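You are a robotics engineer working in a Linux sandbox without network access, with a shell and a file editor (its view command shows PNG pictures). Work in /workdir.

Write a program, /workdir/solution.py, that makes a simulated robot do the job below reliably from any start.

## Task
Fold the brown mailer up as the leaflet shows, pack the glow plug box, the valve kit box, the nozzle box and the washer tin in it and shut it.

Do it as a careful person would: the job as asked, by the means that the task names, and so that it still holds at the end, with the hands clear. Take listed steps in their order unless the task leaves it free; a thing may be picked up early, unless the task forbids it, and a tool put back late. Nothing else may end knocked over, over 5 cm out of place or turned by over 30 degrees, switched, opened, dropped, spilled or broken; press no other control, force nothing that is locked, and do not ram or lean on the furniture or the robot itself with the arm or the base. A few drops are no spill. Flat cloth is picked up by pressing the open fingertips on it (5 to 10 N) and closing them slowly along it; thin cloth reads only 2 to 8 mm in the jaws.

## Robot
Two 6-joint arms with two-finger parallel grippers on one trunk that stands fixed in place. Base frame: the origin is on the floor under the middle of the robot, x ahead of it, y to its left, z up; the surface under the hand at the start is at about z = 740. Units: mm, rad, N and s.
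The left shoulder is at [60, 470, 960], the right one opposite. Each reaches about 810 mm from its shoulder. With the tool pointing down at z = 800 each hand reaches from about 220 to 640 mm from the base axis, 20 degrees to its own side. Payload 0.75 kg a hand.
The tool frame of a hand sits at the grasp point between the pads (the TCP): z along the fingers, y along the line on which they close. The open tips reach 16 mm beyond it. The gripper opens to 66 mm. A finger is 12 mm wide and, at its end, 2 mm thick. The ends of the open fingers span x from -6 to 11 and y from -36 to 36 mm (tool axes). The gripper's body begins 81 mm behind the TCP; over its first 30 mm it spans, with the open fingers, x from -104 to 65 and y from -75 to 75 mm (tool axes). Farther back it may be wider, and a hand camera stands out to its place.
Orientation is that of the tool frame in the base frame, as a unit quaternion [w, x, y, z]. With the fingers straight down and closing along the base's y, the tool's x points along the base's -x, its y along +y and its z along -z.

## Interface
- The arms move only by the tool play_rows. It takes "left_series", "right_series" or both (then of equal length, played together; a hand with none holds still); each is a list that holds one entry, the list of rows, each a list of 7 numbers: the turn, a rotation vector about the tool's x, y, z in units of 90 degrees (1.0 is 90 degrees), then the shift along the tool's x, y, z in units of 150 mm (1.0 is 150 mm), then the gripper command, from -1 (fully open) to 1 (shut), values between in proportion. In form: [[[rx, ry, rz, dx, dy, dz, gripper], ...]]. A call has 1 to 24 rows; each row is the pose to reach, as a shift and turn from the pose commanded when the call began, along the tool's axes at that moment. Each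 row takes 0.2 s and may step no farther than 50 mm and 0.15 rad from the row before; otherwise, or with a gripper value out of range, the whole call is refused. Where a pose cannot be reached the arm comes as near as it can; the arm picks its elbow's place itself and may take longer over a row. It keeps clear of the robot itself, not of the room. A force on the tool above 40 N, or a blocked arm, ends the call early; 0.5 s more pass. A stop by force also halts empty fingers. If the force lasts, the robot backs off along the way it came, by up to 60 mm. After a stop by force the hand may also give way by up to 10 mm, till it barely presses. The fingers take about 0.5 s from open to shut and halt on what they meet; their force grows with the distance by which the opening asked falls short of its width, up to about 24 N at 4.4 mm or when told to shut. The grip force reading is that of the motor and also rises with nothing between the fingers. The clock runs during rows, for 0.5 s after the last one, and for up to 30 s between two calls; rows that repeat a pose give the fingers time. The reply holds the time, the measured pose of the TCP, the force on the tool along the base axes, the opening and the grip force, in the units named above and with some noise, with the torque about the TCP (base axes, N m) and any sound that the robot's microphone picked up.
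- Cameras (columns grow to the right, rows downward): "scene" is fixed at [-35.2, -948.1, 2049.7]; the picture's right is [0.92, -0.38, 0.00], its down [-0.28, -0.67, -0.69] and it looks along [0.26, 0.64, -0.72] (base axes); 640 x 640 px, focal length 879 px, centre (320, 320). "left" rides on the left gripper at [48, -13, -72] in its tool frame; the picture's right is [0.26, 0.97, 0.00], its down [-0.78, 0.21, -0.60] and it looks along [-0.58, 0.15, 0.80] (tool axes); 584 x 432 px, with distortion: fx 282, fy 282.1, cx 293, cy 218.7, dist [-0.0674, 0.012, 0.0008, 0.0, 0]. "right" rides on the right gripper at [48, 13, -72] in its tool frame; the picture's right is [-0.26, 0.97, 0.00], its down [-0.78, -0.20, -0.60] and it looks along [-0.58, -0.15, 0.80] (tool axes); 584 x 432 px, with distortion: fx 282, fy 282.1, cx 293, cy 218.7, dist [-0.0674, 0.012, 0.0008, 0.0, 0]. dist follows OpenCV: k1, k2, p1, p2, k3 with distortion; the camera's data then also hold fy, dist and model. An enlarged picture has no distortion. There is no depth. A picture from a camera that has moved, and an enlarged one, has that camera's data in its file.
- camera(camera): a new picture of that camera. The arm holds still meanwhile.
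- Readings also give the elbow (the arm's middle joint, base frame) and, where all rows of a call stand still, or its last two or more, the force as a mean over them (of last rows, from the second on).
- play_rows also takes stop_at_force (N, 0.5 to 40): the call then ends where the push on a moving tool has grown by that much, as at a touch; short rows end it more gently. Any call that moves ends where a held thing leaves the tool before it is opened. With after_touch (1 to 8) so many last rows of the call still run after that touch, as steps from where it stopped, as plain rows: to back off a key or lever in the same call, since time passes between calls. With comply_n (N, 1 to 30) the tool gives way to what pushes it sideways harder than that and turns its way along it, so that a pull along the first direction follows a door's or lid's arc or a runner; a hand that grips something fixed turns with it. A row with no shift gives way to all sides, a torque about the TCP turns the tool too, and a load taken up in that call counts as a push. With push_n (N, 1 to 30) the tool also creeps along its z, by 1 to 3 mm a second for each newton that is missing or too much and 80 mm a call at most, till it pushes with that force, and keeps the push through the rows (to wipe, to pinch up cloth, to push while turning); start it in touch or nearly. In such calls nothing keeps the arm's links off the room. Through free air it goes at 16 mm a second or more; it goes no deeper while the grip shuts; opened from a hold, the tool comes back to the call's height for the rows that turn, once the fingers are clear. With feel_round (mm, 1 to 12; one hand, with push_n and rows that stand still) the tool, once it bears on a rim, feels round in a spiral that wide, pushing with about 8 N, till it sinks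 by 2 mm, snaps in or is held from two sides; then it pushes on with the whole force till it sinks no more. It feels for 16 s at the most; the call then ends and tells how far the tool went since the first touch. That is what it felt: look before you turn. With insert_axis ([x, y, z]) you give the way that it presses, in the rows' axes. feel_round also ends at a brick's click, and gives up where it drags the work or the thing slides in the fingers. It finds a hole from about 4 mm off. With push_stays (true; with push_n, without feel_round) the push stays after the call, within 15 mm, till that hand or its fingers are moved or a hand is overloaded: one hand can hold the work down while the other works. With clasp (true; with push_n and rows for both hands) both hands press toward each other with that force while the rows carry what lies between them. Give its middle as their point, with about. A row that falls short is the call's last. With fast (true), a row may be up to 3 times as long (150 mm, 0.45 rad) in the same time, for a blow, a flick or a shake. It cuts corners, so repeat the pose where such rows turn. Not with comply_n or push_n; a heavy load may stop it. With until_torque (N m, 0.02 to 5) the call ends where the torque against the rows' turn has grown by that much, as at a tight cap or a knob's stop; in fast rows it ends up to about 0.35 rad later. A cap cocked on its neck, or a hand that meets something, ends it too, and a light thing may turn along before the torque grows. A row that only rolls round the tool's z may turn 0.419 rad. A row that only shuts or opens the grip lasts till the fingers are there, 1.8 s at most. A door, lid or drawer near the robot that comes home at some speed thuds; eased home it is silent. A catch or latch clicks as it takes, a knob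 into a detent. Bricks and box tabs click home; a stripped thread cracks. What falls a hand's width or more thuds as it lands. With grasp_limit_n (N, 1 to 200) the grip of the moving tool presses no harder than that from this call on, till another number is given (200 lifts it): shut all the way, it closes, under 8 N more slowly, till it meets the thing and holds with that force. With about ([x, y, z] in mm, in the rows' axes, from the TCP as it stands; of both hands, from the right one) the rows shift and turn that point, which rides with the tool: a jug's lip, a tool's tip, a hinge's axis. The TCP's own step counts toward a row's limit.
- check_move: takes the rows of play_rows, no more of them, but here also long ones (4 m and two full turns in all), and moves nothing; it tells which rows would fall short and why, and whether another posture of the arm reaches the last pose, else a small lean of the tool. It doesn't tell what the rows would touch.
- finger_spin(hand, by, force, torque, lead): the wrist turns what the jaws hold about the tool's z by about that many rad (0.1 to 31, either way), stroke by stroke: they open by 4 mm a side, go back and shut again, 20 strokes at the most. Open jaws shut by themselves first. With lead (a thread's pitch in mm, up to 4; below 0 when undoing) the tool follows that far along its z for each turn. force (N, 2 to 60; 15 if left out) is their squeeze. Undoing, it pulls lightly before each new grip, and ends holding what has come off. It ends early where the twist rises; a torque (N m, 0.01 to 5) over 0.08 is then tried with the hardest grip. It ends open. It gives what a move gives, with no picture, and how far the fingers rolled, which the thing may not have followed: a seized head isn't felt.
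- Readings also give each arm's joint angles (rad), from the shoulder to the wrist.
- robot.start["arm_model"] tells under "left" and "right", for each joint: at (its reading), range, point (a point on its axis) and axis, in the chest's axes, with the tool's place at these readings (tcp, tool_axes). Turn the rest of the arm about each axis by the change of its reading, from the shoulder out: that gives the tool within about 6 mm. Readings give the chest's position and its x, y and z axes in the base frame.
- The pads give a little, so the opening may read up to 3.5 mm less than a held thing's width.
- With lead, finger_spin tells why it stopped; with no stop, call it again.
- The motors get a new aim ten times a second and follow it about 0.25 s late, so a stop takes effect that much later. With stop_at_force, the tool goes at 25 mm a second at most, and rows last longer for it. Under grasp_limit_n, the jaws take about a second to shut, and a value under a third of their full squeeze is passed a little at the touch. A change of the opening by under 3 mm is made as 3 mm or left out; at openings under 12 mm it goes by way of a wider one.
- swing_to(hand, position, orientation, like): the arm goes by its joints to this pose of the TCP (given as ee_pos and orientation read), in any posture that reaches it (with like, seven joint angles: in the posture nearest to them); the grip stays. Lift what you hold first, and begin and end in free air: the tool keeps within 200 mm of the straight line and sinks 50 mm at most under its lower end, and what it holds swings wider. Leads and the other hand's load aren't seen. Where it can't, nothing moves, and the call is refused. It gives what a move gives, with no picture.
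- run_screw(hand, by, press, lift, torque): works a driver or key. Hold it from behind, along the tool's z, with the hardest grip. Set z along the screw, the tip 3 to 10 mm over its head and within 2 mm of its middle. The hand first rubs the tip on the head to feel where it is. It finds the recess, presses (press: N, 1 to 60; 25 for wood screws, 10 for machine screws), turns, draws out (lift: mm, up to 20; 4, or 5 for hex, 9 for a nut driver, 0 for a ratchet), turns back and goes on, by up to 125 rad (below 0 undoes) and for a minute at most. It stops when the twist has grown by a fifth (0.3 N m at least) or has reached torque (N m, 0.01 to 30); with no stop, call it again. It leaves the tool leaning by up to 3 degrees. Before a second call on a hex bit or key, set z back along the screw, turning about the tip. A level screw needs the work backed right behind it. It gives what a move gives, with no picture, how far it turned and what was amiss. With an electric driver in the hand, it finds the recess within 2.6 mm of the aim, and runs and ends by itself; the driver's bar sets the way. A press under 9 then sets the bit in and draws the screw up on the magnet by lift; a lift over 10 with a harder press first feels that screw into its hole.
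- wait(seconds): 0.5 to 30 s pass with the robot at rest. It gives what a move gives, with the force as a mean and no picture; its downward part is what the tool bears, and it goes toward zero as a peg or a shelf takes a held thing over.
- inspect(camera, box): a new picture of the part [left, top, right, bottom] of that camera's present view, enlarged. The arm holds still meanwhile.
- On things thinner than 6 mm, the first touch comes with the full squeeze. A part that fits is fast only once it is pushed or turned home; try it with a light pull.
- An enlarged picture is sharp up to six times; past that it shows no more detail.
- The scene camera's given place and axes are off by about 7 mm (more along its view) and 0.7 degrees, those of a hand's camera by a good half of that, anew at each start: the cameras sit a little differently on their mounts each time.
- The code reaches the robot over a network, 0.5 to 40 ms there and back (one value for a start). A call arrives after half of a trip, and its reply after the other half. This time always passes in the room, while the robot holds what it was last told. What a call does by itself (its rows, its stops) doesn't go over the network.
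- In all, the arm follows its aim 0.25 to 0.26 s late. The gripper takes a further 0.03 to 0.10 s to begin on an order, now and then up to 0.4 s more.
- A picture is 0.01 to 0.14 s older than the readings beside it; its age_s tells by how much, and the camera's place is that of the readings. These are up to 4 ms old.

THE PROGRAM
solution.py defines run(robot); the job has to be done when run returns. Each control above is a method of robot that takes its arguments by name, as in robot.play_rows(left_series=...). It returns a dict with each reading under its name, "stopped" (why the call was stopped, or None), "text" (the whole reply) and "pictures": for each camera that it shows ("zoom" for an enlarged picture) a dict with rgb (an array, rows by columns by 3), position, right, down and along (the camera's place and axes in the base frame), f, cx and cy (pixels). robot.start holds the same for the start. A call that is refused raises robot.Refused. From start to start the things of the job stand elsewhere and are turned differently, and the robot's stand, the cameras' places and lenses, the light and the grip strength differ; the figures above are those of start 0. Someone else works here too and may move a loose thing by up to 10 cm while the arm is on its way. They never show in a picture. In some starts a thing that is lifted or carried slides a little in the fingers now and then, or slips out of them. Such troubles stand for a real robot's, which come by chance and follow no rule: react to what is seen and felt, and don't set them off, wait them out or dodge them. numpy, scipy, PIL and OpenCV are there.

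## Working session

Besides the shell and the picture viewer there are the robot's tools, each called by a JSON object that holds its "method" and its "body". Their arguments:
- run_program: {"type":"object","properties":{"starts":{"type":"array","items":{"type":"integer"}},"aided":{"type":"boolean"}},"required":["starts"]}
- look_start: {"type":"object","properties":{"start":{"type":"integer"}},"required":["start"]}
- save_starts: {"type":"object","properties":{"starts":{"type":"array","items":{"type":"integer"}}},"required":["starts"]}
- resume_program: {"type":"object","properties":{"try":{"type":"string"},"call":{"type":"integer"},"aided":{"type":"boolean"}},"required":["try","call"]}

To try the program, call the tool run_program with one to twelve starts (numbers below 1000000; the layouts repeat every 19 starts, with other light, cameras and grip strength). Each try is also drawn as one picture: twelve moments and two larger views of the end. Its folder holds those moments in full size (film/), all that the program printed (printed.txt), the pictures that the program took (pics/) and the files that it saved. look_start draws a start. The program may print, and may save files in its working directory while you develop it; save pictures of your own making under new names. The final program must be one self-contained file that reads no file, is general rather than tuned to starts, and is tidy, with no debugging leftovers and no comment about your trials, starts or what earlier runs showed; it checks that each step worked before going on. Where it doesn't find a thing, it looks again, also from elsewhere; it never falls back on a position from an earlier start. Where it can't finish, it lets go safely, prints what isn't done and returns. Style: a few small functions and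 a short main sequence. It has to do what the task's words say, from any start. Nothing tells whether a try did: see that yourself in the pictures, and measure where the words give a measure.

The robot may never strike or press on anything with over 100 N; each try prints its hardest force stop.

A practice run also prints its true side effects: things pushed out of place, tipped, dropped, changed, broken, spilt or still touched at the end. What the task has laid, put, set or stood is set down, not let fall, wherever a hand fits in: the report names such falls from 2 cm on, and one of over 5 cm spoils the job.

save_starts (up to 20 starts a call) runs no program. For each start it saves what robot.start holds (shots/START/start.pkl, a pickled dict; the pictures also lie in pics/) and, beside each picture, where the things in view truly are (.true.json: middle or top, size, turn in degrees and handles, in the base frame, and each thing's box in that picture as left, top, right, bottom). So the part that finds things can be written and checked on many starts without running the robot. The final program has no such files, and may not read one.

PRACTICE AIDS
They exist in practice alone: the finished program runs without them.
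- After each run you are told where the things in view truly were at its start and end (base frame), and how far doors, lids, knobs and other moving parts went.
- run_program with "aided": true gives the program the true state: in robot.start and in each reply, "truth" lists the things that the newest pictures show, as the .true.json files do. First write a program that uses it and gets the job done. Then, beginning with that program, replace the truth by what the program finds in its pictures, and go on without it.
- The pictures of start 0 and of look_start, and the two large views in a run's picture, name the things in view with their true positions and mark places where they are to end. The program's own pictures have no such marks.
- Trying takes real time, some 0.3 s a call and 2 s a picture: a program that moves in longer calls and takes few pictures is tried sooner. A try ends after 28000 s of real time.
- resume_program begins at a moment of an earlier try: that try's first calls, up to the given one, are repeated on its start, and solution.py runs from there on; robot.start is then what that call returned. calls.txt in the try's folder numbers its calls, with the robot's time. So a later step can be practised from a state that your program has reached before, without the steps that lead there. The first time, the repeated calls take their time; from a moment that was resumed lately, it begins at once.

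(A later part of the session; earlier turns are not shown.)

```bash
cd /workdir/dev; cat see.py; cat job.py
```

```text
def panels():
    """The blank's panels: parent, a point on the crease, the way from the crease to the far edge, and the outline."""
    def both(half):
        return half + [(x, -y) for x, y in half[::-1]]

    found = {"base": (None, (0, 0), (1, 0), both([(-54, 93), (54, 93)])),
             "front": ("base", (-54, 0), (-1, 0), both([(-112, 11), (-112, 91), (-54, 91)])),
             "back": ("base", (54, 0), (1, 0), both([(54, 91), (112, 91)])),
             "lid": ("back", (112, 0), (1, 0), both([(112, 83), (217, 83)])),
             "flap": ("lid", (217, 0), (1, 0), both([(217, 78), (250, 78), (263, 73), (268.5, 60)]))}
    ear = [(57, 90), (57, 141.5), (94, 141.5), (108, 116), (109.5, 90)]
    for s, side in ((1, "L"), (-1, "R")):
        for name, parent, x, y, outline in (
                ("front ear", "front", -83, 90, [(-x, y) for x, y in ear]), ("back ear", "back", 83, 90, ear),
                ("wing", "lid", 175, 82, [(113, 82), (121, 101), (132, 113), (145, 124), (158, 132), (193, 132), (209.5, 82)]),
                ("outer", "base", 0, 93, [(-55.5, 93), (-55.5, 151), (55.5, 151), (55.5, 93)]),
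                ("top", "outer" + side, 0, 151, [(-55.5, 151), (-52, 158), (52, 158), (55.5, 151)]),
                ("inner", "top" + side, 0, 158, [(-51.5, 158), (-49, 216.5), (49, 216.5), (51.5, 158)])):
            found[name + side] = (parent, (x, s * y), (0, s), [(x, s * y) for x, y in outline])
    return {name: (parent, vec(*at, 1.5), vec(*way, 0), cv2.convexHull(np.array(outline, "f4"))[:, 0].astype(float))
            for name, (parent, at, way, outline) in found.items()}


def rims(step=4):
    """Points along every panel's outline, with the outward direction and the panel's number."""
    rows = []
    for k, (_, _, _, outline) in enumerate(PANELS.values()):
        for a, b in zip(outline, np.roll(outline, -1, 0)):
            length = np.linalg.norm(b - a)
            t, n = (b - a) / length, max(1, int((length - 3) / step))
            rows += [(*(a + t * (1.5 + f * (length - 3))), 1.5, t[1], -t[0], 0, k) for f in (np.arange(n) + 0.5) / n]
    rows = np.array(rows)
    x, y = np.abs(rows[:, :2]).T
    rows = rows[~((rows[:, 0] < -111) & (y < 13) | (y > 216) & (x > 15) & (x < 41))]
    return rows[:, :3], rows[:, 3:6], rows[:, 6].astype(int)


PANELS = panels()
NAMES = list(PANELS)
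RIM, RIM_OUT, RIM_PANEL = rims()


def width(name):
    """How far a panel reaches from its crease."""
    _, at, way, outline = PANELS[name]
    return ((outline - at[:2]) @ way[:2]).max()


class Mailer:
    """The place and axes of the mailer's base and the angle of each crease."""

    def __init__(self, p, R, angles=None):
        self.p, self.R, self.angles = p, R, dict(angles or dict.fromkeys(NAMES, 0.0))

    @property
    def bearing(self):
        return np.degrees(np.arctan2(self.R[1, 0], self.R[0, 0]))

    def at(self, x, y, z=0.0):
        return self.p + self.R @ vec(x, y, z)

    def levelled(self):
        return Mailer(vec(*self.p[:2], TABLE), Rz(self.bearing), self.angles)

    def bent(self, changes):
        """The mailer with other angles at some creases, and shifted or turned by the changes dx, dy and turn."""
        angles = {**self.angles, **changes}
        return Mailer(self.p + vec(angles.pop("dx", 0), angles.pop("dy", 0), 0), Rz(angles.pop("turn", 0)) @ self.R, angles)

    def frames(self):
        """For each panel the turn and shift that take it from the flat blank into the room."""
        found = {"base": (self.R, self.at(0, 0))}
        folds = turn([cross(way, UP) * np.radians(self.angles[name]) for name, (_, _, way, _) in PANELS.items()])
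        for E, (name, (parent, crease, _, _)) in zip(folds[1:], list(PANELS.items())[1:]):
            R, t = found[parent]
            found[name] = (R @ E, t + R @ (crease - E @ crease))
        return np.array([f[0] for f in found.values()]), np.array([f[1] for f in found.values()])

    def frame(self, name):
        """A panel's point on its crease and its axes: away from the crease, along it, and out of the inner face."""
        parent, at, way, _ = PANELS[name]
        R, t = (a[NAMES.index(name)] for a in self.frames())
        return R @ at + t, R @ np.c_[way, cross(UP, way), UP]

    def rim(self, eye):
        """The outline points on the faces turned to the eye, their outward directions and the faces' normals."""
        R, t = (a[RIM_PANEL] for a in self.frames())
        P, normal = np.einsum("nij,nj->ni", R, RIM) + t, R[:, :, 2]
        normal = normal * np.sign(((eye - P) * normal).sum(1))[:, None]
        return P + 1.5 * normal, np.einsum("nij,nj->ni", R, RIM_OUT), normal

    def meets(self, eye, P):
        """How far along the lines of sight through P the first panel lies (1 is at P)."""
        first = np.full(len(P), np.inf)
        for R, t, (_, _, _, outline) in zip(*self.frames(), PANELS.values()):
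            e, d = (eye - t) @ R, (P - eye) @ R
            f = (1.5 + 1.5 * np.sign(e[2]) - e[2]) / (d[:, 2] + 1e-9)
            hit, side = (e + f[:, None] * d)[:, None, :2] - outline, np.roll(outline, -1, 0) - outline
            inside = (side[:, 0] * hit[..., 1] - side[:, 1] * hit[..., 0] > 0).all(1) & (f > 0)
            first = np.where(inside, np.minimum(first, f), first)
        return first


class View:
    """A picture and the place it was taken from."""

    def __init__(self, picture, pose=None):
        self.picture = picture
        axes = Rotation.from_matrix(np.c_[picture["right"], picture["down"], picture["along"]]).as_matrix()
        self.p, self.R = pose or (vec(*picture["position"]), axes)
        self.rgb = cv2.GaussianBlur(picture["rgb"].astype("f4"), (0, 0), 0.7) + 8
        self.red = np.clip(np.log(self.rgb[..., 0] / self.rgb[..., 1]), -0.2, 0.25)
        glare = np.clip((self.rgb[..., 0] - 245) / 12, 0, 1) * np.clip((255 - self.rgb[..., 2]) / 25, 0, 1)
        self.red = np.where(glare > 0, np.maximum(self.red, 0.2 * glare), self.red).astype("f4")
        self.free = np.ones(self.red.shape, "f4")

    def project(self, P, pose=None):
        p, R = pose or (self.p, self.R)
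        c, C = self.picture, (P - p) @ R
        x, y = C[..., 0] / np.maximum(C[..., 2], 1), C[..., 1] / np.maximum(C[..., 2], 1)
        k1, k2, p1, p2, k3 = c.get("dist", np.zeros(5))
        r = np.minimum(x * x + y * y, 3)
        f = 1 + r * (k1 + r * (k2 + r * k3))
        x, y = x * f + 2 * p1 * x * y + p2 * (r + 2 * x * x), y * f + p1 * (r + 2 * y * y) + 2 * p2 * x * y
        return np.stack([c["cx"] + c["f"] * x - 0.5, c["cy"] + c.get("fy", c["f"]) * y - 0.5], -1)

    def hide_fingers(self, p, R, opening):
        for s in (1, -1):
            corners = p + (FINGER * vec(1, s, 1) + vec(0, s * opening / 2, 0)) @ R.T
            hull = cv2.convexHull(self.project(corners).clip(-3000, 3000).astype("i4"))
            cv2.fillConvexPoly(self.free, hull, 0)
        self.free = cv2.erode(self.free, np.ones((17, 17)))

    def chart(self, middle, half, cell, z=TABLE):
        """The pixels that show a square of the level plane z; rows run along x and columns along y."""
        g = np.arange(-half, half, cell)
        return self.project(np.stack(np.broadcast_arrays(middle[0] + g[:, None], middle[1] + g, z), -1))


def sample(image, uv):
    uv = np.asarray(uv, "f4").reshape(len(uv), -1, 2)
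    return cv2.remap(image, uv[..., 0], uv[..., 1], cv2.INTER_LINEAR)


def largest(mask):
    labels = ndimage.label(mask)[0]
    return labels == 1 + np.bincount(labels.ravel(), minlength=2)[1:].argmax()


def visible(view, mailer, among=slice(None)):
    """Which outline points can be seen, and which of them stand against something else than card."""
    P, out, normal = (a[among] for a in mailer.rim(view.p))
    ray = (P - view.p) / np.linalg.norm(P - view.p, axis=1)[:, None]
    slant = -(ray * normal).sum(1)
    seen = (sample(view.free, view.project(P))[:, 0] > 0.99) & (mailer.meets(view.p, P) > 0.985) & (slant > 0.15)
    behind = mailer.meets(view.p, P + out * (4 / np.maximum(slant, 0.4))[:, None])
    return seen & (behind > 1.04), np.isinf(behind)


def edges(view, mailer, reach, panels):
    """Searches across the outline for the picture's edge: its pixels, their normals and how clear it is."""
    index = np.flatnonzero(np.isin(RIM_PANEL, panels))
    seen, clear = visible(view, mailer, index)
    index, clear = (a[seen & (clear | (reach <= 4))] for a in (index, clear))
    P, out, normal = (a[index] for a in mailer.rim(view.p))
    if len(index) < 5:
        return index, P[:, :2], P[:, :2], np.zeros(len(index))
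    uv = view.project(P)
    t = view.project(P + cross(out, normal)) - uv
    n = t[:, ::-1] * (1, -1) / np.linalg.norm(t, axis=1)[:, None]
    n *= np.sign((n * (view.project(P + out) - uv)).sum(1))[:, None]
    s = np.arange(-reach - 3.5, reach + 3.6, 0.5)
    line = uv[:, None] + s[:, None] * n[:, None]
    rgb, red, free, s = sample(view.rgb, line), sample(view.red, line), sample(view.free, line), s[7:-7]
    a, b = rgb[:, 5:-9], rgb[:, 9:-5]
    step = np.linalg.norm(a - b, axis=2) / (np.linalg.norm(rgb[:, 2:-12] + rgb[:, 12:-2], axis=2) + 100) * 2
    gate = np.where(clear[:, None], np.clip((red[:, :-14] - red[:, 14:]) / 0.2, 0, 1), 0.6)
    score = step * gate * free[:, :-14] * free[:, 14:] * (1 - 0.3 * (s / reach) ** 2)
    i, k = np.arange(len(index)), score.argmax(1).clip(1, len(s) - 2)
    bend = np.minimum(step[i, k - 1] - 2 * step[i, k] + step[i, k + 1], -1e-6)
    shift = s[k] + np.clip(0.25 * (step[i, k - 1] - step[i, k + 1]) / bend, -0.3, 0.3)
    return index, uv + shift[:, None] * n, n, np.clip(score[i, k] / 0.06 - 0.6, 0, 1)


def settle(misses, x, weight, noise):
    """A robust Gauss-Newton step on parameters of unit spread; gives them and the misses that remain."""
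    e = misses(x)
    J = np.stack([(misses(x + d) - e) / 1e-3 for d in np.eye(len(x)) * 1e-3], 1)
    for _ in range(4):
        w = weight / (1 + (e / noise) ** 2) ** 2 / (2 * noise) ** 2
        d = -np.linalg.solve(J.T @ (J * w[:, None]) + np.eye(len(x)), J.T @ (w * e) + x)
        x, e = x + d, e + J @ d
    return x, e


def fit(view, first, doubts, reaches, spread, panels=range(len(NAMES))):
    """Moves the mailer and the creases named in doubts (degrees) till the outline lies on the picture's edges."""
    spread = np.r_[spread, list(doubts.values())]
    x = np.zeros(len(spread))

    def model(x):
        x = x * spread
        angles = {**first.angles, **{name: first.angles[name] + d for name, d in zip(doubts, x[6:])}}
        return Mailer(first.p + x[:3], turn(x[3:6]) @ first.R, angles)

    for reach in reaches:
        index, uv, n, weight = edges(view, model(x), reach, panels)
        x, e = settle(lambda x: ((view.project(model(x).rim(view.p)[0][index]) - uv) * n).sum(1), x, weight, max(reach / 4, 0.6))
    view.matched = (index, (weight > 0.3) & (np.abs(e) < 1.5))
    return model(x), view.matched[1].sum() / max(len(index), 30)


def fit_lens(arm, pictures):
    """Finds how the camera truly sits on the hand from the outline of the open fingers."""
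    view, spread = View({**pictures[0], "rgb": np.max([p["rgb"] for p in pictures], 0)}), np.repeat([3.5, 0.005], 3)
    lines = (((-5, 0, 0), (10, 0, 0), 0.15, 0.85), ((5, 2.4, 0), (0.21, 0.4, -1), 2, 30), ((-5, 0, 0), (-0.35, 0.09, -1), 2, 30))
    P, along = np.array([[(vec(*p) + vec(0, arm.opening / 2, 0) + k * vec(*d)) * (1, s, 1), vec(*d) * (1, s, 1)]
                         for s in (1, -1) for p, d, a, b in lines for k in np.linspace(a, b, 9)]).transpose(1, 0, 2)
    x, lens = np.zeros(6), lambda x: (arm.mount[0] + x[:3] * spread[:3], turn(x[3:] * spread[3:]) @ arm.mount[1])
    for reach in (40, 25, 15, 8, 4, 3, 2):
        uv = view.project(P, lens(x))
        n = (view.project(P + along / 10, lens(x)) - uv)[:, ::-1] * (1, -1)
        n *= (np.sign((n * (uv - uv.reshape(2, -1, 2).mean(1).repeat(27, 0))).sum(1)) / np.linalg.norm(n, axis=1))[:, None]
        s = np.arange(-reach - 1, reach + 1.1, 0.25)
        light = sample(view.rgb.max(2), uv[:, None] + s[:, None] * n[:, None])
        rise = light[:, 8:] - light[:, :-8]
        uv = uv + s[4:-4][rise.argmax(1), None] * n
        x, e = settle(lambda x: ((view.project(P, lens(x)) - uv) * n).sum(1), x, rise.max(1) > 15, max(reach / 4, 0.4))
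    if (np.abs(e) < 1).mean() < 0.7:
        raise Failed(f"the {arm.name} fingers were not found in the picture")
    arm.lens = lens(x)


def search(view, mailer, middle, half, turns):
    """Where the mailer's flat parts match the red-to-green steps of the table's plane best."""
    uv = view.chart(middle, half + 300, 4, TABLE + 3)
    chart, known = sample(view.red, uv), sample(view.free, uv)
    chart = cv2.GaussianBlur((np.where(np.abs(chart) > 0.249, 0.1, chart) * known).astype("f4"), (0, 0), 1.2)
    level, sky, best = Mailer(np.zeros(3), np.eye(3), mailer.angles), vec(0, 0, 1e5), (-np.inf,)
    P, out, _ = level.rim(sky)
    lone = np.isinf(level.meets(sky, P + 7 * out)) & (P[:, 2] < 6)
    for angle in turns:
        pattern = np.zeros((151, 151), "f4")
        for sign in (1, -1):
            np.add.at(pattern, tuple(np.round(((P - sign * 7 * out)[lone] @ Rz(angle).T)[:, :2] / 4 + 75).astype(int).T), sign)
        match = cv2.matchTemplate(chart, pattern, cv2.TM_CCORR)
        i, j = np.unravel_index(match.argmax(), match.shape)
        best = max(best, (match[i, j], middle[0] - half + 4 * i, middle[1] - half + 4 * j, angle))
    return Mailer(vec(*best[1:3], TABLE), Rz(best[3]), mailer.angles)


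def locate(view, mailer, half, panels):
    """The place nearby at which the outline of some panels, folded as they are, has red within and green without."""
    seen, clear = visible(view, mailer)
    (P, out, _), red = (a[seen & clear & np.isin(RIM_PANEL, panels)][::2] for a in mailer.rim(view.p)), cv2.GaussianBlur(view.red, (0, 0), 2)
    shifts, best = np.array(list(product(*[np.arange(-half, half + 1, 6)] * 2, [0]))), (-np.inf, 0, 0)
    for angle in np.arange(-half, half + 1, 12) / 3:
        within, without = (view.project((P + d * out - mailer.p) @ Rz(angle).T + mailer.p + shifts[:, None]) for d in (-5, 5))
        score = ((sample(red, within) - sample(red, without)) * sample(view.free, within) * sample(view.free, without)).sum(1)
        best = max(best, (score.max(), score.argmax(), angle))
    return Mailer(mailer.p + shifts[best[1]], Rz(best[2]) @ mailer.R, mailer.angles)


def borne_by(name):
    """The numbers of the panels that turn with a crease."""
    return [NAMES.index(name)] + [k for child, panel in PANELS.items() if panel[0] == name for k in borne_by(child)]


def gauge(view, mailer, name):
    """The angle of a crease at which its panels' outline lies best on the picture's edges, and how well."""
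    def score(angle):
        bent = mailer.bent({name: angle})
        index, uv, n, weight = edges(view, bent, 4, borne_by(name))
        miss = ((view.project(bent.rim(view.p)[0][index]) - uv) * n).sum(1)
        return (weight[1:] * (np.abs(np.diff(miss)) < 0.7) * (np.abs(miss[1:]) < 3.3) - 0.35).sum() - abs(angle - mailer.angles[name]) / 40

    return max((score(angle), angle) for angle in np.arange(0, min(130, mailer.angles[name] + 40), 3.0))[::-1]


def hand(lean=0.0, toward=0.0, spin=0.0):
    """Tool axes: the body leans toward a bearing and, unleaned, the camera's side faces the bearing spin."""
    return turn(Rz(toward) @ vec(0, np.radians(lean), 0)) @ Rz(spin + 180) @ DOWN


class Job(Rig):
    """The robot with what it knows of the mailer, the table and the things still to be packed."""

    real = True

    def __init__(self, robot):
        super().__init__(robot)
        self.mailer, self.bench, self.arm, self.locked, self.costs = None, None, self.left, [], []
        self.things, self.vacated, self.held = [Thing(*row) for row in THINGS], [], None

    def picture(self, arm):
        view = View(self.robot.camera(camera=arm.name)["pictures"][arm.name])
        R = view.R @ arm.mount[1].T
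        arm.raw = arm.solve(view.p - R @ arm.mount[0] + arm.offset, R, arm.raw)[0]
        view.p, view.R = arm.eye(arm.q)
        view.hide_fingers(*arm.pose, arm.opening)
        return view

    def station(self, arm, target, R, distance):
        """The tip's place from which the camera has the target a little above the middle of its picture."""
        return target - R @ (arm.mount[0] + distance * arm.mount[1] @ vec(0, -0.17, 0.985))


class Rehearsal(Job):
    """A copy of the job in which the arms move in thought alone."""

    real = False

    def __init__(self, job, mailer):
        vars(self).update(vars(job), arms=[copy(arm) for arm in job.arms], mailer=mailer.bent({}), locked=list(job.locked), costs=[0],
                          things=[copy(thing) for thing in job.things], vacated=list(job.vacated))
        self.arm, self.left, self.right = self.arms[0], *self.arms

    def play(self, arm, rows, **options):
        arm.aim, arm.gap, arm.load = rows[-1]
        arm.raw, arm.opening, self.heard = arm.aim - arm.zero, max(arm.gap, 2), "click"

    def swing(self, arm, q):
        self.play(arm, [(q, 66, np.zeros(3))])

    def wait(self, seconds):
        pass


def park(job, arm):
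    q = arm.solve(REST * (1, arm.side, 1), hand(0, 0, 180))[0]
    if np.abs(q - arm.aim).max() > 0.02:
        if job.bench:
            go(job, arm, q)
        job.swing(arm, q)


def make_room(job, arm):
    park(job, job.right if arm is job.left else job.left)


def find_mailer(job):
    for arm in job.arms:
        park(job, arm)
    for _ in range(3):
        view = View(job.robot.camera(camera="scene")["pictures"]["scene"])
        rough = search(view, Mailer(None, None), (420, 100), 400, np.arange(-180, 180, 4.0))
        mailer, quality = fit(view, rough, {}, (8, 5, 3, 2), (30, 30, 0.1, 0.012, 0.012, 0.1))
        if quality > 0.45:
            job.mailer = Mailer(mailer.p, Rz(mailer.bearing))
            return
    raise Failed("the flat mailer was not found")


def solve_zeros(arm, sights, first):
    """Fits the joints' zero errors and the mailer's place to the sights."""
    def model(x):
        return Mailer(first.p + vec(*x[6:8], 0) * 50, Rz(x[8] * 10) @ first.R, first.angles)

    def misses(x):
        mailer, out = model(x), [x]
        for raw, p, R in sights:
            p1, R1 = arm.eye(raw + x[:6] * 0.05)
            out += [(p1 + R1 @ p - mailer.at(50, 0)) / 0.8, rotvec(R1 @ R @ mailer.R.T) / 0.004]
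        return np.concatenate(out)

    x = least_squares(misses, np.zeros(9), loss="soft_l1", f_scale=2).x
    arm.zero = x[:6] * 0.05
    return model(x), np.abs(misses(x)[9:]).max()


def outlooks(job, arm, count):
    """Joint angles from which the hand's camera sees the blank, as unlike each other as they can be."""
    found, target = [], job.mailer.at(50, 0)
    for lean, toward, spin, distance in product((0, 20, 38), range(0, 360, 45), range(0, 360, 20), (290, 380)):
        R = hand(lean, toward, spin)
        p = job.station(arm, target, R, distance)
        (q, room), body = arm.solve(p, R), p + BODY @ R.T
        if room > 0.15 and q[4] > 0.3 and p[2] > TABLE + 125 and 230 < body[:, 0].min() and body[:, 0].max() < target[0] + 170:
            found.append((q, distance))
    chosen = []
    while found and len(chosen) < count:
        chosen.append(max(found, key=lambda f: min([np.linalg.norm(f[0] - q) for q in chosen or [arm.q]]) / f[1])[0])
    return sorted(chosen, key=lambda q: q[5])


def calibrate(job, arm):
    """Learns the arm's errors from pictures of the flat blank taken in several postures."""
    sights, views = [], []
    for q in outlooks(job, arm, 7):
        job.swing(arm, q)
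        view = job.picture(arm)
        views.append((view, arm.raw))
        rough = search(view, job.mailer, job.mailer.p, 140, job.mailer.bearing + np.arange(-12, 13, 1.5))
        for reaches in ((24, 16, 10, 6, 4, 3, 2), (40, 30, 24, 16, 10, 6, 4, 3, 2)):
            seen, quality = fit(view, rough, {}, reaches, (20, 20, 15, 0.06, 0.06, 0.06))
            overlay(view, seen, '%03d' % job.robot.n)
            if quality > QMIN[0]:
                sights.append((arm.raw, view.R.T @ (seen.at(50, 0) - view.p), view.R.T @ seen.R))
                if len(sights) > 2:
                    with suppress(Failed):
                        fit_lens(arm, [v.picture for v, _ in views])
                job.mailer, worst = solve_zeros(arm, sights, job.mailer)
                log('cal', round(quality, 2), job.mailer.p, round(job.mailer.bearing, 1), round(worst, 1), arm.zero*1000)
                break
        else: log('miss', round(quality, 2))
    arm.aim = arm.q
    park(job, arm); log('lens', arm.lens[0] - arm.mount[0])
    if len(sights) < 3 or worst > 12:
        raise Failed(f"the {arm.name} hand's camera could not make out the flat mailer")
    for view, raw in views:
        view.p, view.R = arm.eye(raw + arm.zero)
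    return [view for view, _ in views]


class Bench:
    """A map of the table round the flat blank: its near edge, how far each spot is from other things, and how high these may be."""

    def __init__(self, views, mailer):
        self.corner, seen, green, wood = mailer.p[:2] - 500, 1e-3, 0, 0
        for view in views:
            uv, middle = view.chart(mailer.p, 500, 4), view.chart(mailer.p, 50, 4)
            card = np.median(sample(view.rgb, middle)[sample(view.free, middle) > 0.99], 0)
            (r, g, b), free = np.log(sample(view.rgb, uv) / card + 1e-3).transpose(2, 0, 1), sample(view.free, uv) > 0.99
            seen = seen + free
            green = green + (free & (np.abs(g - r - 0.45) < 0.2) & (np.abs(b - g) < 0.15) & (g > -1.2))
            wood = wood + (free & (np.abs(g - r) < 0.12) & (np.abs(b - g) < 0.13) & (np.abs(g + 0.3) < 0.45))
        blank, green = np.zeros(seen.shape, "u1"), ndimage.binary_opening(green / seen > 0.5)
        for _, _, _, outline in PANELS.values():
            cv2.fillConvexPoly(blank, np.round([(mailer.at(*p)[:2] - self.corner)[::-1] / 4 for p in outline]).astype("i4"), 1)
        near = ndimage.distance_transform_edt(1 - blank)
        bare = largest(ndimage.binary_fill_holes(ndimage.binary_closing(green | (blank > 0), iterations=3)))
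        spots = np.argwhere(bare & green) * 4 + self.corner
        self.inward = min((Rz(a)[:2, 0] for a in np.arange(-40, 40, 0.5)), key=lambda n: np.ptp(np.percentile(spots @ n, [0.3, 4])))
        self.edge = np.percentile(spots @ self.inward, 0.3)
        depth = self.support(np.indices(bare.shape).transpose(1, 2, 0) * 4 + self.corner)
        things = ~bare & (depth > 8)
        self.clear = 4 * (ndimage.distance_transform_edt(~things) - ndimage.distance_transform_edt(things))
        self.board = largest(ndimage.binary_opening(things & (wood / seen > 0.5) & (near < 40) & (depth < 300), iterations=2))
        self.height = np.where(ndimage.distance_transform_edt(~self.board) < 25, np.clip(-1.5 * self.clear, 12, 34), np.clip(25 - 1.3 * self.clear, 42, 110))

    def support(self, P):
        """How far in from the table's near edge points lie."""
        return P[..., :2] @ self.inward - self.edge

    def read(self, grid, P):
        i = np.round((P[..., :2] - self.corner) / 4).astype(int).clip(0, len(grid) - 1)
        return grid[i[..., 0], i[..., 1]]

    def level(self, p):
        """Notes that nothing higher than the board lies round a place."""
        near = np.linalg.norm(np.indices(self.height.shape).transpose(1, 2, 0) * 4 + self.corner - p[:2], axis=2) < 110
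        self.height[near] = 12

    def aside(self, P):
        """How far points lie from the things on the table and the robot's stand."""
        z = P[..., 2] - TABLE
        return np.minimum(np.maximum(P[..., 0] - 190, z - 92), np.maximum(self.read(self.clear, P), z - self.read(self.height, P)))

    def headroom(self, P):
        return np.minimum(P[..., 2] - TABLE, self.aside(P))


def get_ready(job):
    """Finds the blank, learns both arms' errors and maps the table."""
    find_mailer(job)
    views, place = calibrate(job, job.right), job.mailer.p
    more = calibrate(job, job.left)
    if np.linalg.norm(job.mailer.p - place) > 30:
        raise Failed("the two hands do not see the mailer in the same place")
    job.right.offset = job.mailer.p - place; log('offset', job.right.offset)
    for view in views:
        view.p = view.p + job.right.offset
    job.bench = Bench(views + more, job.mailer)
```

```bash
cd /workdir/dev; cat plan.py; cat fold.py
```

```text
def dots(outline, step=8):
    """Points spread over a panel and along its outline."""
    grid = product(*[np.arange(a + step / 2, b, step) for a, b in zip(outline.min(0), outline.max(0))])
    rim = [p for a, b in zip(outline, np.roll(outline, -1, 0)) for p in np.linspace(a, b, int(np.linalg.norm(b - a) / step) + 1, endpoint=False)]
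    return np.array([(*p, 1.5) for p in rim + [p for p in grid if cv2.pointPolygonTest(outline.astype("f4"), p, True) > 3]])


DOTS = [dots(panel[3]) for panel in PANELS.values()]
BLOCKS = np.array([[(-22, 17), (-75, 75), (-115, -88)], [(17, 61), (-25, 25), (-108, -87)],
                   [(-40, 25), (-30, 30), (-265, -113)], [(-115, -40), (-24, 24), (-153, -112)]], "f4")
BODY = np.array([p for block in BLOCKS for p in product(*[np.linspace(a, b, int((b - a) / 60) + 2) for a, b in block])])
HANDS = np.array([hand(lean, toward, spin) for lean in (0, 14, 28, 40, 50, 62, 75) for toward in range(0, 360 if lean else 1, 20 if lean > 20 else 45)
                  for spin in range(0, 360, 15)])


def jaws(gap):
    """The corners of the fingers."""
    return np.array([(x, s * (y + gap / 2), z) for z, xs, ys in ((0, (-5, 5), (0, 2.4)), (-62, (-28, 20), (5, 27))) for x in xs for y in ys for s in (1, -1)])


def placed(points, p, R):
    return np.asarray(p)[..., None, :] + points @ np.swapaxes(R, -1, -2)


def cloud(mailer, names):
    """Points on those parts of the named panels that stand above the table."""
    P = np.vstack([D @ R.T + t for name, D, R, t in zip(NAMES, DOTS, *mailer.frames()) if name in names] + [UP * 9999])
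    return P[P[:, 2] > TABLE + 8]


def seen_from(p, R, P):
    """The x, y and z of points in the tool's axes, for one pose or for many."""
    return [R[..., k].astype("f4") @ P.T.astype("f4") - (R[..., k] * p).sum(-1, keepdims=True).astype("f4") for k in range(3)]


def off_body(p, R, P):
    """How near the points come to the hand's body."""
    x, y, z = seen_from(p, R, P)
    return np.min([np.maximum(np.maximum(abs(x - m[0]) - h[0], abs(y - m[1]) - h[1]), abs(z - m[2]) - h[2]).min(-1)
                   for m, h in zip(BLOCKS.mean(2), np.ptp(BLOCKS, axis=2) / 2)], 0)


def off_fingers(p, R, gap, P):
    """How near the points come to the fingers."""
    far = np.linalg.norm(P - np.reshape(p, (-1, 3)).mean(0), axis=1) - np.ptp(np.reshape(p, (-1, 3)), axis=0).max()
    x, y, z = seen_from(p, R, P[far <= max(110, far.min())])
    f = (z / -62).clip(0, 1)
    return np.maximum(np.maximum(abs(x + 4 * f) - 5 - 19 * f, abs(abs(y) - gap / 2 - 1.2 - 14.8 * f) - 1.2 - 9.8 * f), abs(z + 44) - 44).min(-1)


def crowding(job, arm, p, R, gap, mailer, touched=(), berth=5, shared=True):
    """A cost for each pose that grows as the hand nears the room's things, the other hand and panels it is not to touch."""
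    other, wide = job.right if arm is job.left else job.left, min(3.2 * berth, max(15, berth))
    rival = placed(np.vstack([BODY, jaws(other.opening)]), *other.pose) + 9999 * (not shared)
    clear = [(job.bench.headroom(placed(BODY, p, R)).min(-1) - 4) / 18,
             job.bench.headroom(placed(jaws(gap), p, R)).min(-1) / berth + 1.2 * (berth < 6),
             np.minimum(off_body(p, R, rival), off_fingers(p, R, gap, rival)) / 25 - 0.5,
             off_body(p, R, cloud(mailer, NAMES)[::2]) / wide - 0.15,
             off_fingers(p, R, gap, cloud(mailer, set(NAMES) - set(touched))) / berth - 0.3]
    CLEAR[:] = clear
    return 4 * (1 - np.min(clear, 0).clip(-1, 1)) ** 2


def strain(q, room):
    """A cost that grows as the arm nears the limits of its joints or a straight wrist."""
    bend = q[..., 4]
    return np.max([0.2 * (bend < 0), 1 - room / 0.5, 1 - abs(bend) / 0.7, 99 * ((room < 0.08) | (abs(bend) < 0.2))], 0)


def choose(job, arm, build, options, touched=()):
    """The option that suits the arm best, with the joint angles it begins at. Each option begins with its own cost."""
    best = (6, None, None)
    for (own, *option), bend in product(sorted(options), (1, -1)):
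        if own >= best[0]:
            break
        ways, mailers = build(*option)
        solved = [arm.solve(p, R, np.full(6, bend)) for p, R, *_ in ways]
        cost = own + max(strain(*s) for s in solved) + 9 * (np.abs(np.diff([q for q, _ in solved], axis=0)) > 1.3).any()
        if cost < best[0] and (cost := cost + max(crowding(job, arm, *w[:3], m, touched) for w, m in zip(ways, mailers))) < best[0]:
            best = (cost, option, solved[0][0])
    log('choose', round(best[0], 2), best[1])
    if best[0] > 4: explain(job, arm, build, ([best[1]] if best[1] else []) + [o[1:] for o in sorted(options)[:2]], touched)
    if best[1] is None:
        raise Failed(f"the {arm.name} hand has no way to get there")
    job.costs.append(best[0])
    return best[1:]


def thread(job, arm, stages, touched=()):
    """Picks one of HANDS for each stage (positions, own costs, opening, mailer), so that the arm passes easily through them all."""
    total, before, picks = np.zeros(1), None, []
    for p, own, gap, mailer in stages:
        q, room = map(np.concatenate, zip(*[arm.solve(p, HANDS, np.full(6, bend)) for bend in (1, -1)]))
        cost = np.tile(own, 2) + strain(q, room)
        index = np.flatnonzero(cost < cost.min() + 6)
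        q, cost, index = q[index], cost[index], index % len(HANDS)
        once, again = np.unique(index, return_inverse=True)
        cost += crowding(job, arm, p[once], HANDS[once], gap, mailer, touched)[again]
        step = np.zeros((len(q), 1)) if before is None else cdist(q, before, "sqeuclidean") + 9 * (np.outer(q[:, 4], before[:, 4]) < 0)
        step = total + 1.5 * step + 4 * step ** 2
        picks.append((index, step.argmin(1), q, cost))
        total, before = cost + step.min(1), q
    k, chosen = total.argmin(), []
    for index, back, q, cost in picks[::-1]:
        chosen.insert(0, (HANDS[index[k]], q[k], cost[k]))
        k = back[k]
    log('thread', round(total.min(), 2), [(round(float(c[2]), 1), *leaning(job, c[0])) for c in chosen])
    return total.min() / len(stages), [c[0] for c in chosen], chosen[0][1]


def go(job, arm, q, laden=False):
    """Takes the hand to joint angles above the work, by the lowest clear way."""
    def leg(a, b, step):
        n = int(max(np.abs(b - a)[:5] @ vec(500, 500, 400, 200, 240), np.abs(b - a).sum() * 200) / step) + 1
        return [a + (b - a) * k / n for k in range(1, n + 1)]

    def path(lift, step):
        a, b = np.clip([arm.aim - lift, q - lift], *(arm.limits + (0.08, -0.08)).T + arm.zero)
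        return leg(arm.aim, a, step / 2) + leg(a, b, step) + leg(b, q, step / 2)

    def crowded(lift):
        p, R = map(np.array, zip(*[arm.chain(a)[:2] for a in path(lift, 40)]))
        return crowding(job, arm, p, R, 66, job.mailer, (), 25 + 10 * laden).sum() + lift[1] * (1 + 9 * laden)

    if not job.real:
        return job.swing(arm, q)
    mark(job, str(job.robot.n), True)
    lift = min((vec(0, a, -a * b, 0, 0, 0) for a, b in ((0, 0), (0.12, 0), (0.25, 0), (0.4, 0), (0.3, 0.5), (0.55, 0.5))), key=crowded)
    log('go', lift[1:3], round(crowded(lift), 1), len(path(lift, 70)))
    rows = [(a, arm.gap if k < 2 or laden else 66, np.zeros(3)) for k, a in enumerate(path(lift, 70 - 30 * laden) + [q] * 2)]
    job.play(arm, rows, fast=True)


def loose(job):
    angles = job.mailer.angles
    return [name for name in NAMES if angles["back" if name == "lid" else name] > 3 and name not in job.locked]


def refit(job, view, mailer, spread):
    m, quality = fit(view, mailer.levelled(), dict.fromkeys(loose(job), 6), (20, 12, 7, 4, 3, 2), spread)
    log('look', round(quality, 2), view.matched[1].sum(), job.mailer.R.T @ (m.p - job.mailer.p), round(m.bearing - job.mailer.bearing, 1))
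    overlay(view, m, '%03d' % job.robot.n)
    return m, quality


def look(job, arm):
    """Sets the mailer's place right by what the hand sees from where it is. Tells whether the mailer may still be there."""
    view = job.picture(arm)
    mailer, quality = refit(job, view, job.mailer, (5, 5, 2, 0.008, 0.008, 0.02))
    if quality > 0.45:
        job.mailer = mailer
    return quality > 0.25 or len(view.matched[0]) < 60 or FAKE(job)


def arrive(job, arm, q, laden=False):
    go(job, arm, q, laden)
    if job.real and not look(job, arm):
        raise Failed("the mailer is not where it was")


def vantage(job, arm, names, tried):
    """Takes the hand to a new place from which its camera sees the mailer well, and the named panels best."""
    def worth(k):
        view.p, view.R = arm.eye(q[k])
        seen, clear = visible(view, job.mailer, among)
        uv = view.project(P)
        n = (view.project(P + cross(out, normal)) - uv)[:, ::-1] * (1, -1)
        J = ((view.project(nudged) - uv) * n).sum(2) * seen * (0.3 + clear) / (np.linalg.norm(n, axis=1) + 1e-6)
        doubt = np.diag(np.linalg.inv(J @ J.T / 16 + np.eye(len(J))))[:3 + len(names)]
        return -np.log(doubt + 0.015).sum() - cost[k]

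    view, among = View(job.robot.start["pictures"][arm.name], arm.eye(arm.q)), slice(None, None, 3)
    view.hide_fingers(*arm.pose, 66)
    (P, out, normal), angles = (a[among] for a in job.mailer.rim(view.p)), job.mailer.angles
    nudged = np.array([job.mailer.bent({name: angles.get(name, 0) + 4}).rim(view.p)[0][among] for name in dict.fromkeys(["dx", "dy", "turn", *names, *loose(job)])])
    target = np.mean([P.mean(0)] + [job.mailer.frame(name)[0] for name in names], 0)
    p = job.station(arm, target, HANDS, 290)
    q, room = arm.solve(p, HANDS, arm.aim)
    cost = strain(q, room) + np.linalg.norm(q - arm.aim, axis=1) / 6 + crowding(job, arm, p, HANDS, 66, job.mailer, (), 30)
    cost += sum((2 - np.linalg.norm(p + HANDS @ arm.mount[0] - eye, axis=1) / 90).clip(0, 1) * 3 for eye in tried)
    usable = np.flatnonzero(cost < cost.min() + 1)
    go(job, arm, q[max(usable[::len(usable) // 60 + 1], key=worth)])


def study(job, view, names, half):
    """The mailer as a picture shows it, found by the parts that the named creases do not move; how well it fits; the creases not made out."""
    others = set(range(len(NAMES))).difference(*map(borne_by, names))
    if np.isin(RIM_PANEL, list(others))[np.all(visible(view, job.mailer), 0)].sum() < 45:
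        others = range(len(NAMES))
    mailer, unclear = locate(view, job.mailer.levelled(), half, list(others)), []
    mailer = fit(view, mailer, {}, (10, 6, 4, 3), (10, 10, 2, 0.008, 0.008, 0.05), list(others))[0]
    for name in names:
        angle, score = gauge(view, mailer, name); log('gauge', name, angle, round(score, 1), T(job, name)[name])
        if score > 2:
            mailer.angles[name] = angle
        else:
            unclear.append(name)
    return *refit(job, view, mailer, (5, 5, 2, 0.008, 0.008, 0.02)), unclear


def survey(job, arm, *names):
    """Finds the mailer's place anew from good viewpoints, and measures the named creases."""
    tried, half, sights = [], 48, 0
    for _ in range(6):
        vantage(job, arm, names, tried)
        view = job.picture(arm)
        tried.append(view.p)
        mailer, quality, unclear = study(job, view, names, half)
        half = 12 if quality > 0.5 else 108
        if quality > 0.5:
            job.mailer, names, sights = mailer, unclear, sights + 1
            if not names or sights == 3:
                return
    raise Failed("the mailer could not be made out")


def lever(job, name, spots):
    """With one fingertip pressed down behind the crease and the other at the panel's edge, the hand rolls and raises the panel."""
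    def pose(place, roll, gap=66, up=0, press=0, squeeze=0, out=0):
        (spot, spin, pitch), (p, R) = place, job.mailer.bent({name: 0}).frame(name)
        axes = Ry(-roll) @ Rx(pitch) @ Rz(spin) @ DOWN
        tip = vec(out - back, spot, 1.5 + up + abs(pitch) / 12) + gap / 2 * np.sign(axes[0, 1]) * axes[:, 1] * (1, -1, 1)
        return p + R @ (tip + fix), R @ axes, gap - squeeze, -press * UP

    def build(most, *place):
        return ([pose(place, 0, up=60)] + [pose(place, roll, gap, 4 * (roll < 0)) for roll in (-7, most / 2, most)],
                [job.mailer.bent({name: start + most * k / 2}) for k in (0, 0, 1, 2)])

    def tips():
        (p, R), (crease, axes) = arm.pose, job.mailer.bent({name: 0}).frame(name)
        return sorted(((p + s * arm.opening / 2 * R[:, 1] - crease) @ axes for s in (1, -1)), key=lambda tip: tip[0])

    def touch(roll, up, out):
        job.move(arm, (None, None, None, np.zeros(3)), *[pose(place, roll, 66, up + z, press, out=out) for z, press in ((5, 0), (0, 0), (0, 9))], step=4, rest=1)
        return tips()

    arm, start, fix, level = job.arm, job.mailer.angles[name], np.zeros(3), 0.5
    span = width(name) * np.cos(np.radians(start)) + start / 40
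    back = min(12, 62 - span - start / 12)
    gap = back + span
    options = [((50 - most + abs(skew) + abs(pitch) / 2) / 10, most, spot, spin + skew, pitch)
               for most, spot, spin, skew, pitch in product((50, 44, 38), spots, (90, -90), (0, -10, 10), (0, -8, 8, -16, 16))]
    (most, *place), like = choose(job, arm, build, options, [name])
    arrive(job, arm, arm.solve(*pose(place, -2, up=25 + start)[:2], like)[0])
    job.move(arm, pose(place, 0, up=10, out=6))
    table = touch(-7, 5, 6)[1][2] if start < 4 else None
    for _ in range(3):
        miss = touch(5, 0, 0)[0][0] + back
        if abs(miss) < 1.3 + start / 20:
            break
        fix[0] -= miss
    job.move(arm, pose(place, 3, press=24), pose(place, level, press=24), step=4, rest=1)
    for _ in range(3 * (start < 4)):
        height = tips()[1][2] - table; log('lifter', np.array([miss, level, height]))
        if 0.2 < height < 1.3:
            break
        level += 0.75 - height
        job.move(arm, pose(place, level, press=24), rest=1)
    job.move(arm, pose(place, level, gap, 0, 24, 7), step=2, rest=3, grasp_limit_n=8); dbg(job, 'shut')
    job.move(arm, *[pose(place, roll, gap, 0, 24, 7) for roll in np.linspace(0, most, 13)[1:]], step=8, rest=2); dbg(job, 'peak')
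    job.move(arm, pose(place, most / 2, gap, 0, 12), pose(place, most / 2, press=6), rest=1, step=10, grasp_limit_n=200)
    job.move(arm, pose(place, most / 4), pose(place, 0, up=8), pose(place, 0, up=62))
    return min(start + 18, 36)


def press(job, arm, spot, lean, force, touched=()):
    """Presses the shut fingers down on a spot of the mailer, if it can be with the hand leaning that far toward the mailer's left."""
    def point(R, up):
        return job.mailer.at(*spot) + np.multiply.outer(up + np.abs(R[..., 2, :]) @ (5, 2.4, 0), UP)

    own = (1 + HANDS[..., 2] @ job.mailer.R @ Rx(-lean)[:, 2]) * (2 if lean else 8)
    cost, (_, R), like = thread(job, arm, [(point(HANDS, up), own, min(up, 66), job.mailer) for up in (80, 0)], touched)
    job.costs.append(cost)
    if cost > 4:
        raise Failed(f"the {arm.name} hand cannot press on the mailer")
    arrive(job, arm, like)
    job.move(arm, (None, None, 0), (), (point(R, 20), R), (point(R, 6),), step=20)
    job.move(arm, (point(R, 0),), (None, None, 0, -force * UP), step=4, rest=2)


def pin(job, arm, side, force):
    """Holds the box down with both fingers laid across the top of a finished side wall."""
    def pose(lean, skew, spin, up=0, press=0):
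        R = job.mailer.R @ hand(lean, 90 * s + skew, 90 * s + skew + spin)
        return job.mailer.at(-14, 82 * s, 65.5 + up), R, 48, -press * UP

    s = 1 if side == "L" else -1
    options = [(abs(lean - 62) / 15 + abs(skew) / 15, lean, skew, spin) for lean in (62, 55, 48) for skew in (0, -8, 8) for spin in (0, 180)]
    option, like = choose(job, arm, lambda *o: ([pose(*o, 55), pose(*o)], [job.mailer] * 2), options, job.locked)
    arrive(job, arm, like)
    job.move(arm, pose(*option, 6), step=15)
    job.move(arm, pose(*option), pose(*option, 0, force), step=3, rest=2); show(job, 'pin', arm)


def let_go(job, arm):
    p, R = arm.chain(arm.aim)[:2]
    job.move(arm, (p, R, None, np.zeros(3)), (p + 3 * UP,), (p + 10 * UP,), (p + 90 * UP,))


def withdraw(job, arm, distance):
    """Draws the hand back along its fingers, or as nearly so as the arm can."""
    p, R = arm.chain(arm.aim)[:2]
    for way in (-R[:, 2], (UP - R[:, 2]) / 1.7, UP):
        with suppress(Failed):
            return job.move(arm, (p - 15 * R[:, 2],), (p + distance * way,))


def steps(course, size):
    """Crease angles along a course, which gives a list of angles for each crease, at most size degrees apart."""
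    keys = np.array(list(course.values()), float).T
    rows = [keys[:1]] + [np.linspace(a, b, int(np.abs(b - a).max() / size) + 2)[1:] for a, b in zip(keys, keys[1:])]
    return [dict(zip(course, row)) for row in np.vstack(rows)]


def twist(job, name, grips, course, touched=()):
    """Grips a panel by its faces and takes the creases along a course. Grips are (cost, u, v, slant in the panel's plane)."""
    def pose(angles, u, v, slant, flip, gap=0, out=0):
        p, R = first.bent(angles).frame(name)
        axes = R @ Rz(slant) @ Ry(-90) @ Rz(90 * flip)
        return p + R @ vec(u, v, 0) - out * axes[:, 2], axes, gap

    def astride(out, u, v, *rest):
        R, (p, axes) = pose(states[0], u, v, *rest)[1], first.frame(name)
        spread = (width(name) - u) * axes[:, 0] @ R[:, 1]
        p, gap = p + axes @ vec(u, v, 0) + R @ vec(0, spread / 2, out * (u - width(name) - 25)), abs(spread) + 26
        return p + max(0, TABLE + 1 - placed(jaws(gap), p, R)[:, 2].min()) * UP, R, gap

    def build(*grip):
        return [astride(1.3, *grip), astride(0, *grip)] + [pose(s, *grip) for s in states], [first.bent(s) for s in [{}, {}] + states]

    arm, first, states = job.arm, job.mailer, steps(course, 28)
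    grip, like = choose(job, arm, build, [(*g, flip) for g in grips for flip in (1, -1)], [name, *touched])
    arrive(job, arm, like)
    first = job.mailer
    job.move(arm, astride(1, *grip), astride(0, *grip), step=12)
    job.move(arm, pose(states[0], *grip, 16), step=5, rest=1)
    job.move(arm, pose(states[0], *grip), rest=3, grasp_limit_n=200); log('gripped', arm.opening)
    fine = steps({k: v[:-1] for k, v in course.items()}, 6)
    for k in range(0, len(fine), 8):
        if arm.opening < 0.8:
            raise Failed(f"the {name} panel is not in the grip")
        job.move(arm, *[pose(s, *grip) for s in fine[k:k + 8]], step=10)
        job.mailer = first.bent(fine[k:k + 4][-1])
    job.move(arm, (), rest=5)
    job.move(arm, *[pose(s, *grip) for s in steps({k: v[-2:] for k, v in course.items()}, 9)], pose(states[-1], *grip, 30), rest=2)
    job.mailer = first.bent(states[-1])
    withdraw(job, arm, 100 - grip[0])


def against(mailer, name, u, v, R):
    """Where the shut fingers touch a panel's outer face u from its crease, or else its far edge, and how steeply they meet that edge."""
    (p, axes), far = mailer.frame(name), width(name)
    x, y, z = np.moveaxis(axes.T @ R, -1, 0)
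    ahead = cross(vec(0, 1, 0), z) / (np.hypot(z[..., :1], z[..., 2:]) + 1e-6)
    half = lambda way, k: abs((x * way).sum(-1, keepdims=True)) * (5 + 0.3 * k) + abs((y * way).sum(-1, keepdims=True)) * (2.4 + 0.4 * k)
    tip, flank = (half(ahead, k) * ahead - k * z for k in (0, far - u))
    steep = np.arctan2((flank - tip)[..., 2:], (flank - tip)[..., :1]).clip(0)
    local = np.where(steep > 0, vec(far, 0, 0) - flank * (1, 0, 1), (u - tip) * (1, 0, 0) - half(UP, 0) * UP)
    return p + (local + vec(0, v, -1.5)) @ axes.T, steep[..., 0]


def sweep(job, name, spots, course, release, touched=(), dwell=3):
    """Pushes a panel's outer face along a course with the shut fingers, and eases it back to the share release of the way.

    Spots are (cost, u, v); like the creases' angles, u and v may be lists of values along the way."""
    def state(f, spot):
        now = lambda values: np.interp(f, np.linspace(0, 1, np.size(values)), np.ravel(values))
        return job.mailer.bent({k: now(v) for k, v in course.items()}), name, *map(now, spot)

    def stage(m, *spot, out=0):
        p, steep = against(m, *spot, HANDS)
        return p - out * HANDS[..., 2], steep + (0.5 - off_fingers(p, HANDS, 0, cloud(m, [name, *touched]))).clip(0) / 2, min(out, 66), m

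    def route(own, *spot):
        cost, hands, like = thread(job, arm, [stage(*state(0, spot), out=70)] + [stage(*state(f, spot)) for f in keys], [name, *touched])
        return own + cost, spot, Slerp(keys, Rotation.from_matrix(hands[1:])), like

    def pose(f, off=0, out=0):
        R, (m, *rest) = hands(f).as_matrix(), state(f, spot)
        return against(m, *rest, R)[0] - off * m.frame(name)[1][:, 2] * (1, 1, 0) - out * R[:, 2], R, 0, -m.angles.get("press", 0) * UP

    arm, span = job.arm, sum(np.abs(np.diff(v)).sum() for v in course.values())
    keys, fine = (np.linspace(0, 1, int(span / size) + 2) for size in (16, 6))
    cost, spot, hands, like = min((route(*s) for s in spots), key=lambda r: r[0])
    job.costs.append(cost)
    if cost > 4:
        raise Failed(f"the {arm.name} hand has no way to fold the {name}")
    arrive(job, arm, like)
    job.move(arm, (None, None, 0), (), (), pose(0, 4, 20), pose(0, 4), step=14)
    for part in np.array_split(fine, PARTS[0]):
        job.move(arm, *map(pose, part), step=15); dbg(job, 'sweep')
        if 'parts' in DEBUG: show(job, ''); cam(job)
    job.wait(dwell); dbg(job, 'peak')
    job.move(arm, *map(pose, fine[fine > release][::-2]), pose(release, 4), step=20)
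    withdraw(job, arm, 70)


def roll_over(job, side):
    """One finger bends the inner wall over the ears while the other backs the outer wall, till the two walls are pinched together."""
    def state(row):
        return job.mailer.bent(dict(zip(names, row)))

    def pose(row, v, pitch, flip, out=0):
        (p, R), (foot, wall) = state(row).frame(names[2]), state(row).frame(names[0])
        axes = job.mailer.R @ Rz(90 if side == "L" else -90) @ Ry(row[4]) @ Rx(pitch)
        across = axes[:, 0]
        tip = p + R @ vec(row[3], v, -1.5 + 2.4 * min(0, R[:, 2] @ across))
        gap = min(66, ((tip - foot) @ wall[:, 2] + 1.5) / max(0.01, -wall[:, 2] @ across) + row[5])
        return tip + across * gap / 2 + out * axes[:, 2], axes @ Rz(90 * flip) @ DOWN, gap

    def build(*option):
        return [pose(course[0], *option, 50)] + [pose(row, *option) for row in course], [job.mailer, *map(state, course)]

    arm, names = job.arm, [part + side for part in ("outer", "top", "inner")]
    outer, top, inner = (job.mailer.angles[name] for name in names)
    course = np.array([(outer - 6, top, inner, 36, 50, 12), (outer + 5, 62, 40, 36, 50, 9), (outer + 15, 62, 40, 36, 42, 0), (89, 62, 40, 38, 22, 0),
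                       (90, 80, 52, 38, 4, 0), (90, 88, 62, 38, -4, 0), (90, 85, 80, 36, -4, 0), (90, 78, 99, 35, 0, 0)])
    option, like = choose(job, arm, build, [(abs(v) / 60 + abs(pitch) / 40, v, pitch, flip) for v, pitch, flip in
                                            product(range(-30, 31, 15), range(-30, 31, 6), (1, -1))], names + ["front ear" + side, "back ear" + side])
    arrive(job, arm, like)
    job.move(arm, pose(course[0], *option), step=15)
    fine = np.vstack([np.linspace(a, b, 5)[1:] for a, b in zip(course, course[1:])])
    for part in np.array_split(fine, PARTS[0]):
        job.move(arm, *[pose(row, *option) for row in part], step=10)
        if 'parts' in DEBUG: show(job, '')
    job.heard = ""
    for _ in range(3):
        job.move(arm, *[(*pose(course[-1] + vec(0, 0, 0, 0, roll, 0), *option)[:2], 0, -force * UP) for roll, force in ((0, 0), (14, 5), (0, 10), (-10, 10), (0, 10))], step=5)
        show(job, 'pinch')
        if "click" in job.heard:
            break
    job.move(arm, (None, None, 0, 0 * UP))
    job.move(arm, (None, None, 40), rest=2)
    job.move(arm, (*pose(course[-1], *option, 80)[:2], 66))
```

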